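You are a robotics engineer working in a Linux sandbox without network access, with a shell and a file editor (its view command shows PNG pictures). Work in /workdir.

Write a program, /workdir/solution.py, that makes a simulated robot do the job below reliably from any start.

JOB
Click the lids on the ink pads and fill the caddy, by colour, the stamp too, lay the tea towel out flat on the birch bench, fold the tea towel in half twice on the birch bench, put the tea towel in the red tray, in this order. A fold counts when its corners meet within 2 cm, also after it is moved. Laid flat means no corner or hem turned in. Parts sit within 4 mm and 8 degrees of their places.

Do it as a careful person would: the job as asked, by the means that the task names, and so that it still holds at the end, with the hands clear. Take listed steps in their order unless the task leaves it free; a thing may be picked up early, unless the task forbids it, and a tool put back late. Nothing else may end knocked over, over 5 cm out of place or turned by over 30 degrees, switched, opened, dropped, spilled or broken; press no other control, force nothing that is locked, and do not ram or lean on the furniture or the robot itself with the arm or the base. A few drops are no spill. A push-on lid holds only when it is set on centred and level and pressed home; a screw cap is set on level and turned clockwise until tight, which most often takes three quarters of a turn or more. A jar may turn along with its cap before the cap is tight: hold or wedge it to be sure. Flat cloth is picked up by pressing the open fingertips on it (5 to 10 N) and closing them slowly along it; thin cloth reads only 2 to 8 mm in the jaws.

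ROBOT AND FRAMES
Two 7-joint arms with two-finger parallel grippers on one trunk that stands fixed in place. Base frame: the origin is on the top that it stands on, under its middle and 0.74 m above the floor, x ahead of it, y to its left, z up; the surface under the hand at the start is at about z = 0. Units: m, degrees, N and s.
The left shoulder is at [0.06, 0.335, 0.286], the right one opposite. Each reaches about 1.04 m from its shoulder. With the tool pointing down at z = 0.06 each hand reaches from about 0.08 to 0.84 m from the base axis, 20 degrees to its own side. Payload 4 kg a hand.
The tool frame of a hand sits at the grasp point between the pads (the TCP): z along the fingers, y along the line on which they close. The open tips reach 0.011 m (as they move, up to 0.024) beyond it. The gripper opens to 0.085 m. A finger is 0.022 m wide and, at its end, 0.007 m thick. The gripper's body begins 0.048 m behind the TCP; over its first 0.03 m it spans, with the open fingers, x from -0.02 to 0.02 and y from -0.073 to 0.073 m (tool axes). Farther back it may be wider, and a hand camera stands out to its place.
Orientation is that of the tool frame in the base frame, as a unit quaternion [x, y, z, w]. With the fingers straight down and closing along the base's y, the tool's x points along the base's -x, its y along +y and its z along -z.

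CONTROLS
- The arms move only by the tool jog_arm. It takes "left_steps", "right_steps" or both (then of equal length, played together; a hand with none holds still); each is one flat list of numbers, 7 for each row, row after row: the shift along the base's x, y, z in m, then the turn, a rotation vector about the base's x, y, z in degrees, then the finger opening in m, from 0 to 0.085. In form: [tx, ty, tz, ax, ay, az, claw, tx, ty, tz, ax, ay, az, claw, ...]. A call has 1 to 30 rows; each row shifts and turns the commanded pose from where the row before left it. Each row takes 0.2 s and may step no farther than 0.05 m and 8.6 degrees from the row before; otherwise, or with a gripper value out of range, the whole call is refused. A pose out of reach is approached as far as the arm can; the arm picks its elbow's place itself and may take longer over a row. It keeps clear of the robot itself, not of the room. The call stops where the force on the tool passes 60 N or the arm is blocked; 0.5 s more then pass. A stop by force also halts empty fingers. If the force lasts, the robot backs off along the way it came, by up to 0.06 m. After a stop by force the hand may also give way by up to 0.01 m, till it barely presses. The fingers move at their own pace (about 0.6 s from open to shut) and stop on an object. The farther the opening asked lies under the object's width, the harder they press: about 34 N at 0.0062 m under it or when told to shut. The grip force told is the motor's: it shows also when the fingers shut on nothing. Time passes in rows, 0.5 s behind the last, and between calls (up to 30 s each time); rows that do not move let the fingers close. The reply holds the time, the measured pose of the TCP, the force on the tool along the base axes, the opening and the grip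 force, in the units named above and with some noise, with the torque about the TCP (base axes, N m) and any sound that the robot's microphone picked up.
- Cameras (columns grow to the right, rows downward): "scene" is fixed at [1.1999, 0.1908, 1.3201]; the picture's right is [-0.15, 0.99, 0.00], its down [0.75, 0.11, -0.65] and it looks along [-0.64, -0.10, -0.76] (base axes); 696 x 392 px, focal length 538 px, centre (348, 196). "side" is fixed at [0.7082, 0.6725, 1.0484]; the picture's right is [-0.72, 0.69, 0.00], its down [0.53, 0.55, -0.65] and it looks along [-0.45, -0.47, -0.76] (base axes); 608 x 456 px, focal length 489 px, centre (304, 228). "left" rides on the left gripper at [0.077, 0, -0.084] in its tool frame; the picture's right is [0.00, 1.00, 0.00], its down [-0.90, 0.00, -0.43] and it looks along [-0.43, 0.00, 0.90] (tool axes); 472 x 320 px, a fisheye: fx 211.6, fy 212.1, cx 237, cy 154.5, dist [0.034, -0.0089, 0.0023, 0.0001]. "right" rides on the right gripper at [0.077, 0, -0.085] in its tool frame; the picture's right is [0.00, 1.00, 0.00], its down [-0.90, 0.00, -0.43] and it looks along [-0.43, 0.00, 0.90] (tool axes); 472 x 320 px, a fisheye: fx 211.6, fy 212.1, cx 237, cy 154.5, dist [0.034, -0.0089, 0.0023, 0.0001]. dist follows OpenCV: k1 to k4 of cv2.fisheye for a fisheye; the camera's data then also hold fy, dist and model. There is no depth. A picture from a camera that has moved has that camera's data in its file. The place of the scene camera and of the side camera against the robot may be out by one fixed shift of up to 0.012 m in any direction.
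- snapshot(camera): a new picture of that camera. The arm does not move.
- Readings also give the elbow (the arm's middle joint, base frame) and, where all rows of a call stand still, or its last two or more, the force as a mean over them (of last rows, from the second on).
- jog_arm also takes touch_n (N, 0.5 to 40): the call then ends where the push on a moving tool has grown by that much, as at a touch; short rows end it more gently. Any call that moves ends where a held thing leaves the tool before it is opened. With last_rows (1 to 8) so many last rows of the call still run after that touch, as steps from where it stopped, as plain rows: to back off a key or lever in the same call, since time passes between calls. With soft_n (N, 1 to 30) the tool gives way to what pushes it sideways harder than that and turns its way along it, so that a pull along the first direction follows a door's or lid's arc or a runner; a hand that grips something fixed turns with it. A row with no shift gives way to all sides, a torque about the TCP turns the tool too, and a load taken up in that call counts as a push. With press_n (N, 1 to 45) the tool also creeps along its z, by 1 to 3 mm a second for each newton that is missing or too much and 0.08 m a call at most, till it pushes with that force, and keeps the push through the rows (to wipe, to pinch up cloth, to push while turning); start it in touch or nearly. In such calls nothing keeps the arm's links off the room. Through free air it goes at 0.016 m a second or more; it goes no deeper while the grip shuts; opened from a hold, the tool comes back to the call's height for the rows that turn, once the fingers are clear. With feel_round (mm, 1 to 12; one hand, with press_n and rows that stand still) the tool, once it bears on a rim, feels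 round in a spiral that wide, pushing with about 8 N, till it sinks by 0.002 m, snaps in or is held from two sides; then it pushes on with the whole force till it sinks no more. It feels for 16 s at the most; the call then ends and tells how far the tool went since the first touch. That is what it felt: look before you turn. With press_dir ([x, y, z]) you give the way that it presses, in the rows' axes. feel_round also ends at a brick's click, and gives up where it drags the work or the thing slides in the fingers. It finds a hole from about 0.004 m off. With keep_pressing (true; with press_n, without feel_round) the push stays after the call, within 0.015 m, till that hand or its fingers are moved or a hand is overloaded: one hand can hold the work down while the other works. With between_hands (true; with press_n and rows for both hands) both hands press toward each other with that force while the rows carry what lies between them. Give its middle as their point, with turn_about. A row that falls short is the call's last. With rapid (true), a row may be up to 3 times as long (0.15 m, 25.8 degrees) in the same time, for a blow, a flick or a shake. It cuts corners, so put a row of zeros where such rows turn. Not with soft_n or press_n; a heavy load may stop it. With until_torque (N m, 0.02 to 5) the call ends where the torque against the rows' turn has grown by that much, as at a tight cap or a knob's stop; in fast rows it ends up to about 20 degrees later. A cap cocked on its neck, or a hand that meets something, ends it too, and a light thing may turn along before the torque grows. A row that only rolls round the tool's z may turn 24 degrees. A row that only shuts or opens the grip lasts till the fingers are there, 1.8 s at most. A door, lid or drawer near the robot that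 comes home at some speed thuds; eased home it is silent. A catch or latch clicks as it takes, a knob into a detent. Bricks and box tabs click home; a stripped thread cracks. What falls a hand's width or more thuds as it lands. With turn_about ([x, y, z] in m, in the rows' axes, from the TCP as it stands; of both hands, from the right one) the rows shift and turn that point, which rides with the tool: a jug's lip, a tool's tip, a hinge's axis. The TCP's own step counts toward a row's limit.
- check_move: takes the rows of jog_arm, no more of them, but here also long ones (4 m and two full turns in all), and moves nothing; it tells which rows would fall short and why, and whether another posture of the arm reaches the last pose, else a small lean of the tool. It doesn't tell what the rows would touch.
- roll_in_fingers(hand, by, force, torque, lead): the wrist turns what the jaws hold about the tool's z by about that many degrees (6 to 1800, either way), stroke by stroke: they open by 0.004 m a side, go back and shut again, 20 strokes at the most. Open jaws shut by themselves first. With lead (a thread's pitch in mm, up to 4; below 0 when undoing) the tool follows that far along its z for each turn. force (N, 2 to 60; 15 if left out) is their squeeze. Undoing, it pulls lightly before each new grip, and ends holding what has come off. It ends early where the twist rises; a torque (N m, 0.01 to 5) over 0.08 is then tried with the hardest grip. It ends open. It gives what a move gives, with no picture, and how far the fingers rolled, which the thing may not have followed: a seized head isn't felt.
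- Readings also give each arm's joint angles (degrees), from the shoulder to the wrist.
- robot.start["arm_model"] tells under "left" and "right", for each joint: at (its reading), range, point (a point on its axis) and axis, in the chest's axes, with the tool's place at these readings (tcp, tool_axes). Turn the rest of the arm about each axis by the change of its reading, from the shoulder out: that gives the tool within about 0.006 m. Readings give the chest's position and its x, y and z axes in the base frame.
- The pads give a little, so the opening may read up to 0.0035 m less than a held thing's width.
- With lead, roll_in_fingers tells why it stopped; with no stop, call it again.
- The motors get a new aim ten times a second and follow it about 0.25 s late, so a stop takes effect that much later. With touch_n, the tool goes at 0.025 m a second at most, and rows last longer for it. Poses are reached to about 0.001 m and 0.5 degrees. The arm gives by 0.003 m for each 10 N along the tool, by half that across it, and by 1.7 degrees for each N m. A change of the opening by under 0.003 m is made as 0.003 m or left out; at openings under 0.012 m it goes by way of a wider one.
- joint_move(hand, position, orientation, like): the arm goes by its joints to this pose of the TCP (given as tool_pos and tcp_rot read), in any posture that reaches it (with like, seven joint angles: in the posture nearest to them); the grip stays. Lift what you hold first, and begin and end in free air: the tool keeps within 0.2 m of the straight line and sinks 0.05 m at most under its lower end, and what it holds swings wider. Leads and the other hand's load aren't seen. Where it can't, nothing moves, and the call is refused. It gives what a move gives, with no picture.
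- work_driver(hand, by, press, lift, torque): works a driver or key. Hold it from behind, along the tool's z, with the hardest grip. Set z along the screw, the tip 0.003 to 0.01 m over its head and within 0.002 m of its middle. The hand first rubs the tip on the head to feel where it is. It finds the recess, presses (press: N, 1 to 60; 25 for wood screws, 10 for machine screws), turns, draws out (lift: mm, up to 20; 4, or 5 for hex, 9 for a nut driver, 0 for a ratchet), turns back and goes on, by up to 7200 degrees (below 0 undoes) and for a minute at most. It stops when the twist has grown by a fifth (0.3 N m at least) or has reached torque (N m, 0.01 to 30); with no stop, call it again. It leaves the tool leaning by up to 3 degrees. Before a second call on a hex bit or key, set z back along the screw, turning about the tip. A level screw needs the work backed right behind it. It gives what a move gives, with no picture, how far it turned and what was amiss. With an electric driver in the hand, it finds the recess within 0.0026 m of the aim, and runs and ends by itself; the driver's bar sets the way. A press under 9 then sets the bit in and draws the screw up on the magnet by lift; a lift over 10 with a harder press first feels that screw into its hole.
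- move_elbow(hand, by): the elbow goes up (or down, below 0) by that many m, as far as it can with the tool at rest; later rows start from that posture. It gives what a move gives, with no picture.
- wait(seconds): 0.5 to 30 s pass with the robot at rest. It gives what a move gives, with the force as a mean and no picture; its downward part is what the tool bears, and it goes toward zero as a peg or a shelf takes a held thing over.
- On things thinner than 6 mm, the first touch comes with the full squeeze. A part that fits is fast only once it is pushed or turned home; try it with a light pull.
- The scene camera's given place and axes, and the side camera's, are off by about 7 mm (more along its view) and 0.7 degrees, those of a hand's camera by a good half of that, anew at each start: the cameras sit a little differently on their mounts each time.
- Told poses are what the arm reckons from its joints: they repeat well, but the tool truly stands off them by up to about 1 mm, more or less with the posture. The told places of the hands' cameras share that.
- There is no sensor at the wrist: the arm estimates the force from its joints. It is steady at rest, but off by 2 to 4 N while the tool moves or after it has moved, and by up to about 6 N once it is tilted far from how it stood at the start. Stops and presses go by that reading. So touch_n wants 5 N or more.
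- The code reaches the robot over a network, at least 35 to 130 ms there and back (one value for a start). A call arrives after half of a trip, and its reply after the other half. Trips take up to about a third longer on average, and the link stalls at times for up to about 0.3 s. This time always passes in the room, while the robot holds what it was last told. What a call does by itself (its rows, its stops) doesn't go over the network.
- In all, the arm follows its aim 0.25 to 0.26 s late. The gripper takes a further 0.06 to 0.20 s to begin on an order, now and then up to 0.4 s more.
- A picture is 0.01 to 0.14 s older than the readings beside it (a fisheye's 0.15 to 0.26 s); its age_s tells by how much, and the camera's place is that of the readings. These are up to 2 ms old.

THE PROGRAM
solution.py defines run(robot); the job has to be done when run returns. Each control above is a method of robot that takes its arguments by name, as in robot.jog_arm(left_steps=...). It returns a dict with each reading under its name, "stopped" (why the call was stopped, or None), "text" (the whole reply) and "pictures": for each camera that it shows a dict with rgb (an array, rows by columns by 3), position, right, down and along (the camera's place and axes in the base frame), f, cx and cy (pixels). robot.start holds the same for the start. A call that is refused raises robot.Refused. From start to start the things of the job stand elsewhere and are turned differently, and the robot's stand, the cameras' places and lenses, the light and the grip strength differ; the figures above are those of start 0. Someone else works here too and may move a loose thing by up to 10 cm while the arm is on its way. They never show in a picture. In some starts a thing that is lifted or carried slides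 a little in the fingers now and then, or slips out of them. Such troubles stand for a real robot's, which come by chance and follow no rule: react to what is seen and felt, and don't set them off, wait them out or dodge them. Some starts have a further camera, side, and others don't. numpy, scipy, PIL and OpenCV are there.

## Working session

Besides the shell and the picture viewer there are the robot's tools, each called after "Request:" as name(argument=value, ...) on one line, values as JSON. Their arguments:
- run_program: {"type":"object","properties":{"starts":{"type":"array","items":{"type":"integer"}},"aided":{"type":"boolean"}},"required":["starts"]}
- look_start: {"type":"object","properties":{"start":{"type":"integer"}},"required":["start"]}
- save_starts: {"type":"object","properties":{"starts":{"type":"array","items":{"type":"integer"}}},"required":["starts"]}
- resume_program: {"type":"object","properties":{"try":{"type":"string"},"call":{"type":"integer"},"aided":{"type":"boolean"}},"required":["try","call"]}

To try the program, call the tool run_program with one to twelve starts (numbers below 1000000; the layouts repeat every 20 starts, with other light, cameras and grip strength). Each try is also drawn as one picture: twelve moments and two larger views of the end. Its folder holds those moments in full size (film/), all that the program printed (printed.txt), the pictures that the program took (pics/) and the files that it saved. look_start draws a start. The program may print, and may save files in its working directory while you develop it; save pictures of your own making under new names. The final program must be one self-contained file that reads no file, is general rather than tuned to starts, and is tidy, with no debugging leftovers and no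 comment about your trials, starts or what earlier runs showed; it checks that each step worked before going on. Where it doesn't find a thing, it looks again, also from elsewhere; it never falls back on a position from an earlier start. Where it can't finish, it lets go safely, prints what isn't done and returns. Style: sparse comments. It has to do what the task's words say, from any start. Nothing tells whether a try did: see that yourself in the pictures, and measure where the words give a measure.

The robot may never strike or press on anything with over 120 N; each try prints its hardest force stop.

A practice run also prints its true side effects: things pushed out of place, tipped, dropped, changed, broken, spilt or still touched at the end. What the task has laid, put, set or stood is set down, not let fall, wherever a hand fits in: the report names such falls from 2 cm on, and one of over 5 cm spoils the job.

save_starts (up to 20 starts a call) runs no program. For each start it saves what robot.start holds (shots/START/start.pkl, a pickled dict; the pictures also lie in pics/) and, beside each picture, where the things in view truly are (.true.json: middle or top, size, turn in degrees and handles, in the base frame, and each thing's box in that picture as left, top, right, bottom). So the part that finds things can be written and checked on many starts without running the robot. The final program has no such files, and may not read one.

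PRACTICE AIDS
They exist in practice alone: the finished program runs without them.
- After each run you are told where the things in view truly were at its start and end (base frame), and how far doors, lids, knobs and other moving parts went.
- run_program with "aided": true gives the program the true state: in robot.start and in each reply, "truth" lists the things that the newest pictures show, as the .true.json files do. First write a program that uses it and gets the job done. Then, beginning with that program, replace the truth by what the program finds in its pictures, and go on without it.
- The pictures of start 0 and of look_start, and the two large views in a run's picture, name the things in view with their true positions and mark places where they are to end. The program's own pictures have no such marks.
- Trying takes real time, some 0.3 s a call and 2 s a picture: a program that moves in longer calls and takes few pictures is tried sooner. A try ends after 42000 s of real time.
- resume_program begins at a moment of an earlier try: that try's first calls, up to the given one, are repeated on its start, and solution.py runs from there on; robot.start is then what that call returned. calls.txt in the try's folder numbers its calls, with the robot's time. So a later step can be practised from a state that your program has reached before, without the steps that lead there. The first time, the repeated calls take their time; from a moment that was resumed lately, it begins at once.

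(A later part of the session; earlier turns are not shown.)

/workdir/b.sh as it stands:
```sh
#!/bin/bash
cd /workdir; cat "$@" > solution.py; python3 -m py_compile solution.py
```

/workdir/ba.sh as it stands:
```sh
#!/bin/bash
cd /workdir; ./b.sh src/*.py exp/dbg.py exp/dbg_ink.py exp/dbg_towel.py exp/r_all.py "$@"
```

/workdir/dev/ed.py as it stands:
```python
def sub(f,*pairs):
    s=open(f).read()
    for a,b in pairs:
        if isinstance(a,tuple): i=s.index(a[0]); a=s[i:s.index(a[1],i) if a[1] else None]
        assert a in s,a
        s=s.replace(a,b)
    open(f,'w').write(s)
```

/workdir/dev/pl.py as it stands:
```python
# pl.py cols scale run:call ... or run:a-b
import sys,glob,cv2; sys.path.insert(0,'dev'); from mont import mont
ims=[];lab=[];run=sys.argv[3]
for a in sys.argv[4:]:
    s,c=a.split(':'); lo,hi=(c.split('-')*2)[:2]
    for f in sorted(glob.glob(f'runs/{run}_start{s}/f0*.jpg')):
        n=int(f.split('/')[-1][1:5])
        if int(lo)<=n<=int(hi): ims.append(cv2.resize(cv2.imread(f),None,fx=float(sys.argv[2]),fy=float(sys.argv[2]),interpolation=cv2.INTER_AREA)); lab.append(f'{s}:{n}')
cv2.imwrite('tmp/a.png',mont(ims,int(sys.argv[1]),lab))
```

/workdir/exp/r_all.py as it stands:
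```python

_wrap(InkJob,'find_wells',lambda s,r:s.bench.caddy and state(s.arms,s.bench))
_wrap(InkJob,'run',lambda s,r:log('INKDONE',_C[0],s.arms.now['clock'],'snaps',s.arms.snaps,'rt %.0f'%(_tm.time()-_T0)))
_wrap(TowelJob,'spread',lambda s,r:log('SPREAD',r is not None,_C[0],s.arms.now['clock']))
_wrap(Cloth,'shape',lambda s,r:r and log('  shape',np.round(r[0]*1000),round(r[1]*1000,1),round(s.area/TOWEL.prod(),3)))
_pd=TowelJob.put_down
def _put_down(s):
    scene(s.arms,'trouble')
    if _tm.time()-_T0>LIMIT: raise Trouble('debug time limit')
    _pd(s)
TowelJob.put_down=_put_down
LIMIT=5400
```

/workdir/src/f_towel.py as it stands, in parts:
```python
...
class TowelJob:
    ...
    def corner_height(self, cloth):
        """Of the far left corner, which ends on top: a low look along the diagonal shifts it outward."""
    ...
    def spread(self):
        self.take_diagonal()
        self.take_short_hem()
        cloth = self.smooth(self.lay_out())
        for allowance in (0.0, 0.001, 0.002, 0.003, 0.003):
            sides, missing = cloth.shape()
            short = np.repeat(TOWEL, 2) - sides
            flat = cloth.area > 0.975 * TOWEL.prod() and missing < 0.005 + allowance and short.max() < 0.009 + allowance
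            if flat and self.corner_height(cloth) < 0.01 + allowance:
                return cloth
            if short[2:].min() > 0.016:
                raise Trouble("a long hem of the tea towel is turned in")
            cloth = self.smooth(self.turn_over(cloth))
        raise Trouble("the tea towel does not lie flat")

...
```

```bash
cd /workdir && cat src/b_sight.py src/c_bench.py
```

```text
# ---------------------------------------------------------------- seeing the round parts

COLOURS = ("red", "green", "blue", "orange")
BOARD_TOP = 0.006
CADDY_TOP = 0.02
WELL_DEPTH = 0.008
SHAPES = {  # radius and height of each ring, mm
    "pad": [(18, 0), (18, 19.5), (14.5, 20), (14.5, 25.5), (11.5, 28.5)],
    "lid": [(18.1, 0), (18.3, 12.5), (16, 13.8), (9, 15.2), (2, 16)],
    "capped": [(18, 0), (18.3, 32.5), (16, 33.8), (9, 35.2), (2, 36)],
    "stamp": [(18, 0), (18, 13), (8, 16), (8, 28), (12.1, 36), (12.1, 46), (8, 50)],
    "well": [(19.1, 0)],
}
SPOKES = np.c_[heading(np.arange(0, 360, 10)).T, np.zeros(36)]


def chroma(rgb, blur=0.8):
    """Log ratios red/green and green/blue."""
    return -np.diff(np.log(cv2.GaussianBlur(rgb, (0, 0), blur) + 4.0), axis=-1)


def sample(image, pixels):
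    pixels = np.float32(pixels)
    return cv2.remap(np.float32(image), pixels[..., 0], pixels[..., 1], cv2.INTER_LINEAR)


def disc(radius):
    return cv2.getStructuringElement(cv2.MORPH_ELLIPSE, (2 * radius + 1,) * 2)


def opened(mask, radius):
    return cv2.morphologyEx(np.uint8(mask), cv2.MORPH_OPEN, disc(radius)) > 0


def closed(mask, radius):
    return cv2.morphologyEx(np.uint8(mask), cv2.MORPH_CLOSE, disc(radius)) > 0


def grown(mask, radius):
    return cv2.dilate(np.uint8(mask), disc(radius)) > 0


def outlines(mask):
    return [c[:, 0] for c in cv2.findContours(np.uint8(mask), cv2.RETR_EXTERNAL, cv2.CHAIN_APPROX_NONE)[0]]


def wood_tone(view):
    """The commonest chroma on the bench in front of the robot."""
    spots = np.dstack(np.meshgrid(np.arange(0.15, 0.5, 0.004), np.arange(-0.5, 0.5, 0.004), 0.0))
    pixels = view.project(spots)
    tones = sample(chroma(view.rgb, 1.5), pixels)[sample(view.clear, pixels) > 0.99]
    seeds = tones[::len(tones) // 200 + 1]
    near = np.linalg.norm(tones - seeds[:, None], axis=-1) < 0.045
    return np.median(tones[near[np.argmax(near.sum(1))]], axis=0)


def paints(rgb, wood):
    a, b = np.moveaxis(chroma(rgb) - wood, -1, 0)
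    red = (a > 0.2) & (b < 0.25 * a - 0.22)
    orange = ~red & ((a > 0.19 + 0.42 * np.maximum(b, 0)) | (a > 0.1) & (b > 0.2 + 0.8 * a))
    return {"red": red, "orange": orange,
            "green": (a < -0.42) & (b > -0.15),
            "blue": (a < -0.22) & (b < -0.45),
            "plain": ~red & ~orange & (a - 0.45 * b > 0.04),
            "yellow": (b > 0.2) & ~orange & (a > -0.42),
            "tray": (a > 0.1) & (a - b > 0.33) & (b < 0.1),
            "board": (a < -0.185) & (a > -0.4) & (b < -0.03) & (b > -0.33)}


class Part:
    """A turned thing; its pose is the middle of its foot and its tilt vector in radians."""

    def __init__(self, kind, colour, foot, tilt=(0.0, 0.0)):
        self.kind, self.colour = kind, colour
        self.pose = np.r_[foot, tilt].astype(float)
        self.rings = np.array(SHAPES[kind], float) / 1000
        self.height = self.rings[-1, 1]
        self.sunk = 0.0
        self.score = 0.0

    @property
    def foot(self):
        return self.pose[:3]

    @property
    def xy(self):
        return self.pose[:2]

    @property
    def tilt(self):
        return np.degrees(at(self.pose[3:], 0.0))

    @property
    def middle(self):
        return self.place(UP * self.height / 2)

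    def place(self, points):
        return self.foot + points @ cv2.Rodrigues(at(self.pose[3:], 0.0))[0].T

    def silhouette(self, view):
        """Own points that lie on the outline in this view, and their normals in the picture."""
        points = np.concatenate([SPOKES * r + UP * z for r, z in self.rings if z >= self.sunk])
        eye = turned(-self.tilt).apply(view.pos - self.foot)
        levels = np.union1d(self.rings[:, 1], np.arange(0, self.height, 0.002))
        along = (levels - eye[2]) / (points[:, 2:] - eye[2])
        crossing = np.linalg.norm(eye[:2] + along[..., None] * (points[:, None, :2] - eye[:2]), axis=-1)
        points = points[np.all(crossing > np.interp(levels, *self.rings.T[::-1]) - 1e-4, axis=1)]
        pixels = view.project(self.place(points))
        tangent = view.project(self.place(points + 0.01 * np.cross(UP, points))) - pixels
        normals = tangent[:, ::-1] * [-1, 1]
        return points, normals / np.maximum(np.linalg.norm(normals, axis=1, keepdims=True), 1e-9)


class Fallen(Part):
    """A part on its side, with its top toward that bearing, or with none, on its head."""

    def __init__(self, kind, colour, spot, toward=None):
        super().__init__(kind, colour, np.zeros(3))
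        self.toward, self.ground = toward, spot[2]
        tilt = np.radians(180 if toward is None else 100 if kind == "stamp" else 90)
        self.pose[3:] = tilt * heading((toward or 0) + 90)
        self.pose[:3] = at(spot - self.middle, spot[2] + np.max(self.rings @ [np.sin(tilt), -np.cos(tilt)]))

    def silhouette(self, view):
        rings = view.project(self.place(np.array([SPOKES * r + UP * z for r, z in self.rings])))
        origin = rings.min((0, 1)) - 1
        cells = np.int32(8 * (rings - origin) + 0.5)
        mask = np.zeros(cells.max((0, 1))[::-1] + 8, np.uint8)
        for pair in zip(cells, cells[1:]):
            cv2.fillConvexPoly(mask, cv2.convexHull(np.concatenate(pair)), 1)
        line = outlines(mask)[0] / 8 + origin
        step = len(line) // 80 + 1
        normals = (np.roll(line, -step, 0) - np.roll(line, step, 0))[::2 * step, ::-1] * [-1, 1]
        points = view.pos + view.rays(line[::2 * step]) * norm(self.middle - view.pos)
        return turned(-self.tilt).apply(points - self.foot), normals / np.linalg.norm(normals, axis=1, keepdims=True)

    def contrast(self, view, light, dark, facing=-1.0):
        """How much brighter it is along one ring than along another."""
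        sides = SPOKES @ unit(turned(-self.tilt).apply(view.pos - self.middle))
        rings = np.array([SPOKES[sides >= min(facing, sides.max())] * r + UP * z for r, z in (light, dark)]) / 1000
        return -np.median(np.diff(np.log(10 + sample(view.rgb.mean(-1), view.project(self.place(rings)))), axis=0))

    def shading(self, views):
        """The outline hardly tells the ends apart; a lid's bright rim, a flat foot or the dark seam does."""
        if self.kind == "lid" and self.toward is None:
            return min(np.median([self.contrast(v, (17, 0), (13, 0)) for v in views]) - 0.2, 0.15)
        if self.kind == "capped" and self.toward is None:
            return 0.04 if max(self.contrast(v, (6, 0), (14.5, 0)) for v in views) < 0.04 else -0.4
        if self.kind == "capped":
            return np.clip(2 * np.mean([self.contrast(v, (18, 16.7), (18, 19.3), 0.4) for v in views]), -0.1, 0.1)
        return 0.06 if self.kind == "stamp" and self.toward is not None else -0.03


def edges_along(view, pixels, normals, span, shade=0.1):
    """Where the colour outside has half given way along the normals; which are found, and which in view."""
    steps = np.arange(span + 2, -span - 2.1, -0.5)
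    spots = pixels[:, None] + normals[:, None] * steps[:, None]
    beside = normals[:, None, ::-1] * [-1, 1]
    colours = np.mean([sample(view.rgb, spots + k * beside) for k in (-1, 0, 1)], axis=0)
    colours = np.log(ndimage.gaussian_filter1d(colours, 1.0, axis=1, mode="nearest") + 10)
    change = colours - colours[:, :3].mean(1, keepdims=True)
    change -= (1 - shade) * change.mean(-1, keepdims=True)
    change = np.linalg.norm(change, axis=-1)
    level = 0.5 * np.minimum(change.max(1), 0.6)
    first = np.maximum(np.argmax(change > level[:, None], axis=1), 1)
    inner, outer = (change[np.arange(len(first)), first - k] for k in (0, 1))
    offset = steps[first] + 0.5 * (inner - level) / np.maximum(inner - outer, 1e-6)
    visible = np.all(sample(view.clear, spots) > 0.99, axis=1)
    return offset, visible & (level > 0.03) & (np.abs(offset) < span), visible


def solve(misfit, start, scale):
    """A few robust Gauss-Newton steps."""
    x = np.array(start, float)
    for _ in range(3):
        r = misfit(x)
        slope = np.array([misfit(x + d) - r for d in np.eye(len(x)) * 1e-6]).T / 1e-6
        step, weight = 0 * x, np.ones(len(r))
        for _ in range(8):
            step = np.linalg.solve(slope.T * weight @ slope + np.eye(len(x)), -slope.T * weight @ r)
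            weight = 1 / (1 + ((r + slope @ step) / scale) ** 2)
        x += step
    return x, misfit(x)


def fit(views, parts, free, spans=(5, 3, 2), mount=None):
    """Pull the parts' outlines onto the edges in the views; with a mount, correct that too."""
    for span in spans:
        marks, visible, poses = [], np.zeros(len(parts)), [p.pose.copy() for p in parts]
        for (i, part), view in itertools.product(enumerate(parts), views):
            points, normals = part.silhouette(view)
            pixels = view.project(part.place(points))
            shade = 1.0 if part.kind == "well" else 0.4 if part.sunk else 0.1
            offset, good, seen = edges_along(view, pixels, normals, span, shade)
            marks.append((i, view, points[good], normals[good], (pixels + normals * offset[:, None])[good]))
            visible[i] += seen.sum()

        def misfit(x):
            for k, part in enumerate(parts):
                part.pose[:free] = x[k * free:(k + 1) * free]
            for view in views if mount is not None else ():
                view.remount(x[-6:])
            gaps = [np.sum((v.project(parts[k].place(p)) - q) * n, 1) for k, v, p, n, q in marks]
            return np.concatenate(gaps + [(p.pose - q) * [200, 200, 200, 4, 4] for p, q in zip(parts, poses)])

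        start = np.concatenate([p.pose[:free] for p in parts] + ([] if mount is None else [mount]))
        x, rest = solve(misfit, start, 0.25 * span)
        mount = None if mount is None else x[-6:]
    owner = np.concatenate([np.full(len(m[2]), m[0]) for m in marks])
    for i, part in enumerate(parts):
        part.score = float(np.sum(np.exp(-(rest[:len(owner)][owner == i] / 0.9) ** 2)) / max(visible[i], 20))
    return mount


def blobs(view, wood, colours, sides):
    """Colour and middle pixel of each patch as large as an ink pad; in glare, orange shows only on the side."""
    found, masks = [], paints(view.rgb, wood)
    for colour in colours:
        for line in outlines(closed(opened(masks[colour], 1), 1)):
            hull = cv2.moments(cv2.convexHull(line))
            if hull["m00"] < 40 or not view.clear[line[:, 1], line[:, 0]].all() or line[:, 1].min() == 0:
                continue
            middle = np.array([hull["m10"], hull["m01"]]) / hull["m00"]
            spot = view.on_plane(middle, 0.017)
            radius = 0.018 * view.f[0] / norm(spot - view.pos)
            if sample(masks["yellow"], middle + 2 * radius * SPOKES[None, :, :2]).mean() > 0.3:
                continue
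            if 0.4 < hull["m00"] / (np.pi * radius ** 2) < 2.6 and cv2.contourArea(line) > 0.5 * hull["m00"]:
                found.append((colour, middle))
            elif sides and colour == "orange" and 0.5 < cv2.minEnclosingCircle(line)[1] / radius < 1.3:
                found.append((colour, view.project(spot + at(unit((spot - view.pos)[:2]) * 0.014, 0.003))))
    return found


def sightings(views, wood, colours, centre, apart, sides=False):
    """Patches near the centre, grouped across the views: colour, place, [(view, pixel)]."""
    groups = []
    for view in views:
        for colour, pixel in blobs(view, wood, colours, sides):
            spot = view.on_plane(pixel, 0.03 if colour == "plain" else 0.017)
            if norm(spot[:2] - centre) > 0.36:
                continue
            near = [g for g in groups if g[0] == colour and norm(g[1] - spot) < apart and g[2][-1][0] is not view]
            if near:
                near[0][2].append((view, pixel))
            else:
                groups.append((colour, spot, [(view, pixel)]))
    return groups


def rough_mount(views, wood, centre):
    groups = [g for g in sightings(views, wood, COLOURS, centre, 0.025) if len(g[2]) > 2]
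    if len(groups) < 4:
        raise Trouble("too few ink pads in view to check the camera")

    def misfit(x):
        for view in views:
            view.remount(x[-6:])
        gaps = [view.project(x[3 * k:3 * k + 3]) - pixel for k, g in enumerate(groups) for view, pixel in g[2]]
        return np.r_[np.ravel(gaps), x[-6:] * 100]

    return solve(misfit, np.r_[np.ravel([g[1] for g in groups]), np.zeros(6)], 1.0)[0][-6:]


def resting_poses(board, xy):
    """The foot heights and tilts that a part can have there: on the board, beside it or on its edge."""
    depth, across = float(board.depth(xy)), board.axes[np.argmin(board.margins(xy))]
    outward = across * np.sign((xy - board.centre) @ across)
    leaning = (0.005, np.radians(16.0) * np.cross(UP, at(outward, 0.0))[:2])
    return [(BOARD_TOP, (0, 0))] * (depth > -0.008) + [(0.0, (0, 0))] * (depth < -0.012) + [leaning] * (-0.026 < depth < 0.008)


def fallen_fits(views, kind, colour, spot):
    parts = [Fallen(kind, colour, spot)]
    for toward in range(0, 360, 45):
        part = Fallen(kind, colour, spot, toward)
        fit(views, [part], 2, (7,))
        fit(views, [part], 5, (6, 4, 3))
        parts.append(Fallen(kind, colour, at(part.middle, spot[2]), bearing(part.middle - part.foot)))
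    for part in parts:
        fit(views, [part], 2)
        part.score += part.shading(views)
    return parts


def find_parts(views, wood, board, wells=None, upset=()):
    """Pads, lids and the stamp, and the wells that are empty; parts of the upset colours may have fallen over."""
    found = []
    for well in wells or ():
        empty = Part("well", well.colour, well.foot)
        full = Part("stamp" if well.colour == "plain" else "capped", well.colour, well.foot - UP * WELL_DEPTH)
        full.sunk = WELL_DEPTH
        fit(views, [empty, full], 2, (3,))
        found.append(full if full.score > empty.score + 0.08 else empty)
        found[-1].score += 0.15
    for colour, spot, seen in sightings(views, wood, COLOURS + ("plain",), np.mean([v.pos[:2] for v in views], 0), 0.018, True):
        view, pixel = min(seen, key=lambda s: s[0].rays(s[1])[2])
        for kind in ["stamp"] if colour == "plain" else ["pad", "lid", "capped"] + ["well"] * (wells is None):
            half = SHAPES[kind][-1][1] / 2000
            poses = [(CADDY_TOP, (0, 0))] if kind == "well" else resting_poses(board, view.on_plane(pixel, half + 0.005)[:2])
            for (z, tilt), free in [(p, 2) for p in poses] + [(poses[0], 5)] * (kind != "well"):
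                part = Part(kind, colour, np.zeros(3), tilt)
                part.pose[:3] = at(view.on_plane(pixel, z + half) - part.middle, z)
                fit(views, [part], 2, (5,))
                fit(views, [part], free, (4, 3, 2)[free == 2:])
                part.score -= 0.2 * (free == 5)
                if norm(part.xy - spot[:2]) < 0.03 and -0.004 < part.foot[2] < 0.035:
                    found.append(part)
            xy = view.on_plane(pixel, 0.02)[:2]
            for z in {BOARD_TOP * (board.depth(xy) > margin) for margin in (-0.01, 0.01) if colour in upset}:
                found += fallen_fits(views, kind, colour, at(xy, z))
    parts = []
    for part in sorted(found, key=lambda p: -p.score):
        if part.score > 0.42 and all(norm(part.middle[:2] - p.middle[:2]) > 0.025 for p in parts):
            parts.append(part)
    masks = [paints(view.rgb, wood) for view in views]
    for part in parts:
        if part.kind not in ("stamp", "well") and not part.sunk:
            spots = part.middle + np.array([SPOKES * r for r in (0.005, 0.01, 0.014)])
            part.colour = max(COLOURS, key=lambda c: sum(sample(m[c] & v.clear, v.project(spots)).sum() for m, v in zip(masks, views)))
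    return parts


# ---------------------------------------------------------------- the bench

TRAY_RIM = 0.035
QUADRANTS = np.array([[1, 1], [1, -1], [-1, -1], [-1, 1]])  # far left, far right, near right, near left


class Plan:
    """A top view at one height; rows run along x, columns along y."""

    def __init__(self, view, centre, half, z=0.0, step=0.002):
        self.origin, self.step = np.subtract(centre, half), step
        self.xy = self.origin + step * np.dstack(np.indices(np.int32(np.broadcast_to(half, 2) * 2 / step)))
        pixels = view.project(np.dstack([self.xy, np.full(self.xy.shape[:2], z)]))
        self.rgb = sample(view.rgb, pixels)
        self.clear = sample(view.clear, pixels) > 0.99

    def largest(self, mask, least):
        """The outline of the largest patch, if it has that area."""
        line = max(outlines(mask), key=cv2.contourArea, default=None)
        if line is not None and cv2.contourArea(line) * self.step ** 2 > least:
            return self.origin + self.step * line[:, ::-1]
        return None


class Box:
    """The smallest rectangle round some points; its first axis is the one nearer to x."""

    def __init__(self, points):
        angle = wrap(cv2.minAreaRect(np.float32(points * 1000))[2], 90.0)
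        self.axes = np.array([heading(angle), heading(angle + 90)])
        own = points @ self.axes.T
        self.half = np.ptp(own, axis=0) / 2
        self.centre = (own.min(0) + self.half) @ self.axes

    def margins(self, xy):
        return self.half - np.abs((xy - self.centre) @ self.axes.T)

    def depth(self, xy):
        """How far inside; negative outside."""
        return self.margins(xy).min(-1)

    def corners(self, margin=0.0):
        return self.centre + QUADRANTS * (self.half + margin) @ self.axes


class Bench:
    """Where the large things stand, and how the wood looks to each camera."""

    def __init__(self, arms):
        self.arms = arms
        self.board = self.caddy = self.tray = self.edge = None
        for x, y, z in ((0.33, 0.22, 0.42), (0.3, 0.38, 0.48), (0.38, 0.3, 0.34)):
            arms.go({h: [(np.array([x, SIDE[h] * y, z]), down(SIDE[h] * 10))] for h in HANDS})
            views = {h: arms.look(h) for h in HANDS}
            self.wood = {h: wood_tone(views[h]) for h in HANDS}
            for h in HANDS:
                self.see_board(h, views[h])
                self.see_tray(OTHER[h], views[OTHER[h]])
                self.see_edge(h, views[h])
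            if self.board and self.tray and self.edge:
                break

    def see_board(self, hand, view):
        plan = Plan(view, (0.34, 0.0), (0.21, 0.65), BOARD_TOP)
        mask = opened(paints(plan.rgb, self.wood[hand])["board"] & plan.clear, 1)
        mask = opened(ndimage.binary_fill_holes(mask) & closed(mask, 11), 5)
        line = plan.largest(grown(mask, 1), 0.015)
        if line is not None:
            self.board = Box(line)

    def see_tray(self, hand, view):
        plan = Plan(view, (0.36, 0.0), (0.3, 0.7), TRAY_RIM)
        line = plan.largest(opened(paints(plan.rgb, self.wood[hand])["tray"] & plan.clear, 3), 0.05)
        if line is not None:
            self.tray = Box(line)
        return line is not None

    def wood_in(self, hand, plan):
        return np.all(np.abs(chroma(plan.rgb) - self.wood[hand]) < [0.08, 0.09], axis=-1) & plan.clear

    def see_edge(self, hand, view):
        plan = Plan(view, (0.55, 0.0), (0.2, 0.2))
        share = self.wood_in(hand, plan).sum(1) / np.maximum(plan.clear.sum(1), 20)
        ends = np.flatnonzero((share[:-1] > 0.4) & (share[1:] <= 0.4))
        if len(ends):
            self.edge = plan.xy[ends[-1], 0, 0]

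    def sharpen_edge(self, views):
        places = []
        for view in views:
            plan = Plan(view, (self.edge, view.pos[1]), (0.02, 0.25), step=0.0005)
            bare = plan.clear.all(0) & (self.wood_in(view.hand, plan)[:20].mean(0) > 0.3)
            fall = -np.diff(plan.rgb[:, bare] @ [1.0, 0.0, -0.5], axis=0)
            if bare.sum() > 100:
                fall = np.median(ndimage.gaussian_filter1d(fall, 4, axis=0), axis=1)
                places.append(plan.xy[np.argmax(fall), 0, 0])
        self.edge = np.mean(places or [self.edge])

    def obstacles(self):
        """The corners and the height of each."""
        things = [(self.board, 0.004, BOARD_TOP), (self.caddy, 0.044, 0.04), (self.tray, 0.006, TRAY_RIM)]
        return [(box.corners(margin), top) for box, margin, top in things if box]

    def ground(self, xy, radius):
        """The height of what stands near that spot."""
        return max([top for corners, top in self.obstacles() if Box(corners).depth(xy) > -radius], default=0.0)

    def lane(self):
        """The least and the greatest y of the bare stretch in the middle."""
        sides = [corners[:, 1] for corners, _ in self.obstacles()]
        return (max([y.max() for y in sides if y.mean() < 0], default=-0.3),
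                min([y.min() for y in sides if y.mean() > 0], default=0.3))

    def park(self, hand):
        out = max(0.35, SIDE[hand] * self.board.centre[1] + 0.245)
        self.arms.go({hand: [(np.array([0.36, SIDE[hand] * out, 0.28]), down(SIDE[hand] * 90))]})
```

```bash
cd /workdir && python3 - <<'E'
import sys; sys.path.insert(0,'dev')
from ed import sub
sub('src/f_towel.py',("self.corner_height(cloth) < 0.01 + allowance","self.corner_height(cloth) < 0.005 + allowance"))
E
python3 dev/pl.py 4 0.6 062 20:400-530; ./b.sh src/*.py; (timeout 500 python3 dev/surv2.py '060_*' 2>&1 | tail -25 | cut -c1-200)
```

```text
060_start40 6 v0505r miss [('amp', 0.232, -0.314)] false []
060_start41 5 v0454r miss [('lid', 0.287, -0.283), ('amp', 0.232, -0.316)] false []
060_start42 16 v0716r miss [('lid', 0.286, -0.282)] false []
060_start43 5 v0397r miss [('lid', 0.286, -0.349), ('lid', 0.233, -0.249), ('amp', 0.231, -0.315)] false [('r', 'pad', [0.24, -0.35], 0.42)]
060_start44 16 v0323r miss [('pad', 0.454, -0.191), ('amp', 0.376, -0.372), ('lid', 0.442, -0.185)] false []
060_start45 6 v0639r miss [('amp', 0.233, -0.315)] false []
060_start46 4 v0193r miss [('amp', 0.232, -0.315)] false [] | v0467r miss [('amp', 0.232, -0.315)] false []
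060_start47 5 v0464r miss [('amp', 0.232, -0.315)] false []
060_start48 5 v0918r miss [('amp', 0.232, -0.315)] false []
060_start49 6 v0454r miss [('lid', 0.284, -0.284), ('amp', 0.229, -0.313)] false []
40 surveys 17 missed 1 false 1.170056974887848
```

View /workdir/tmp/a.png

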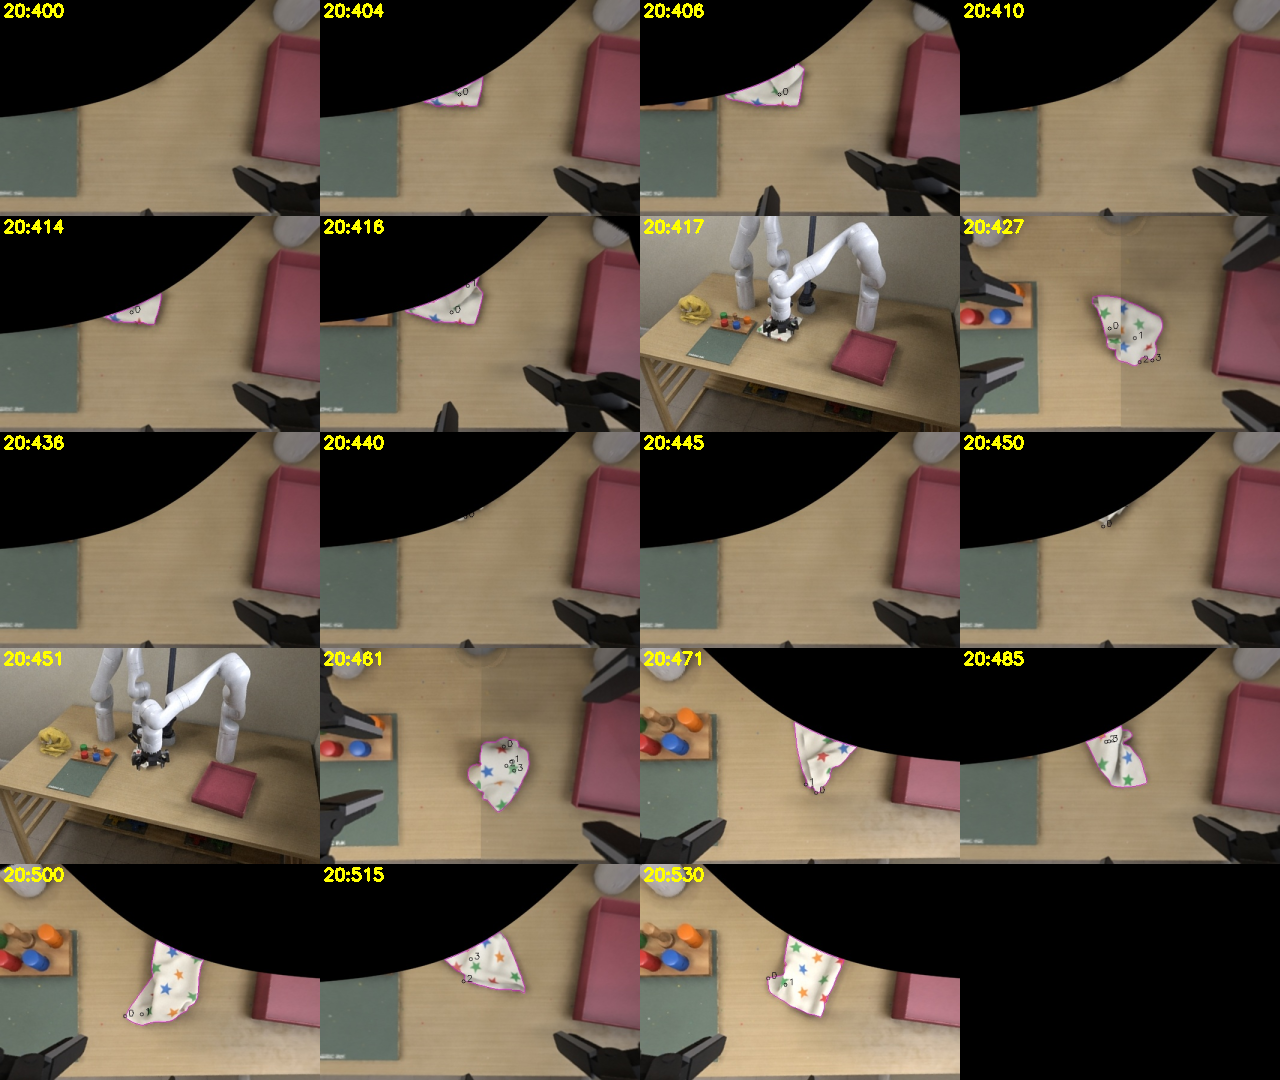

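```bash
cd /workdir && ./ba.sh
```

```text
(no output)
```

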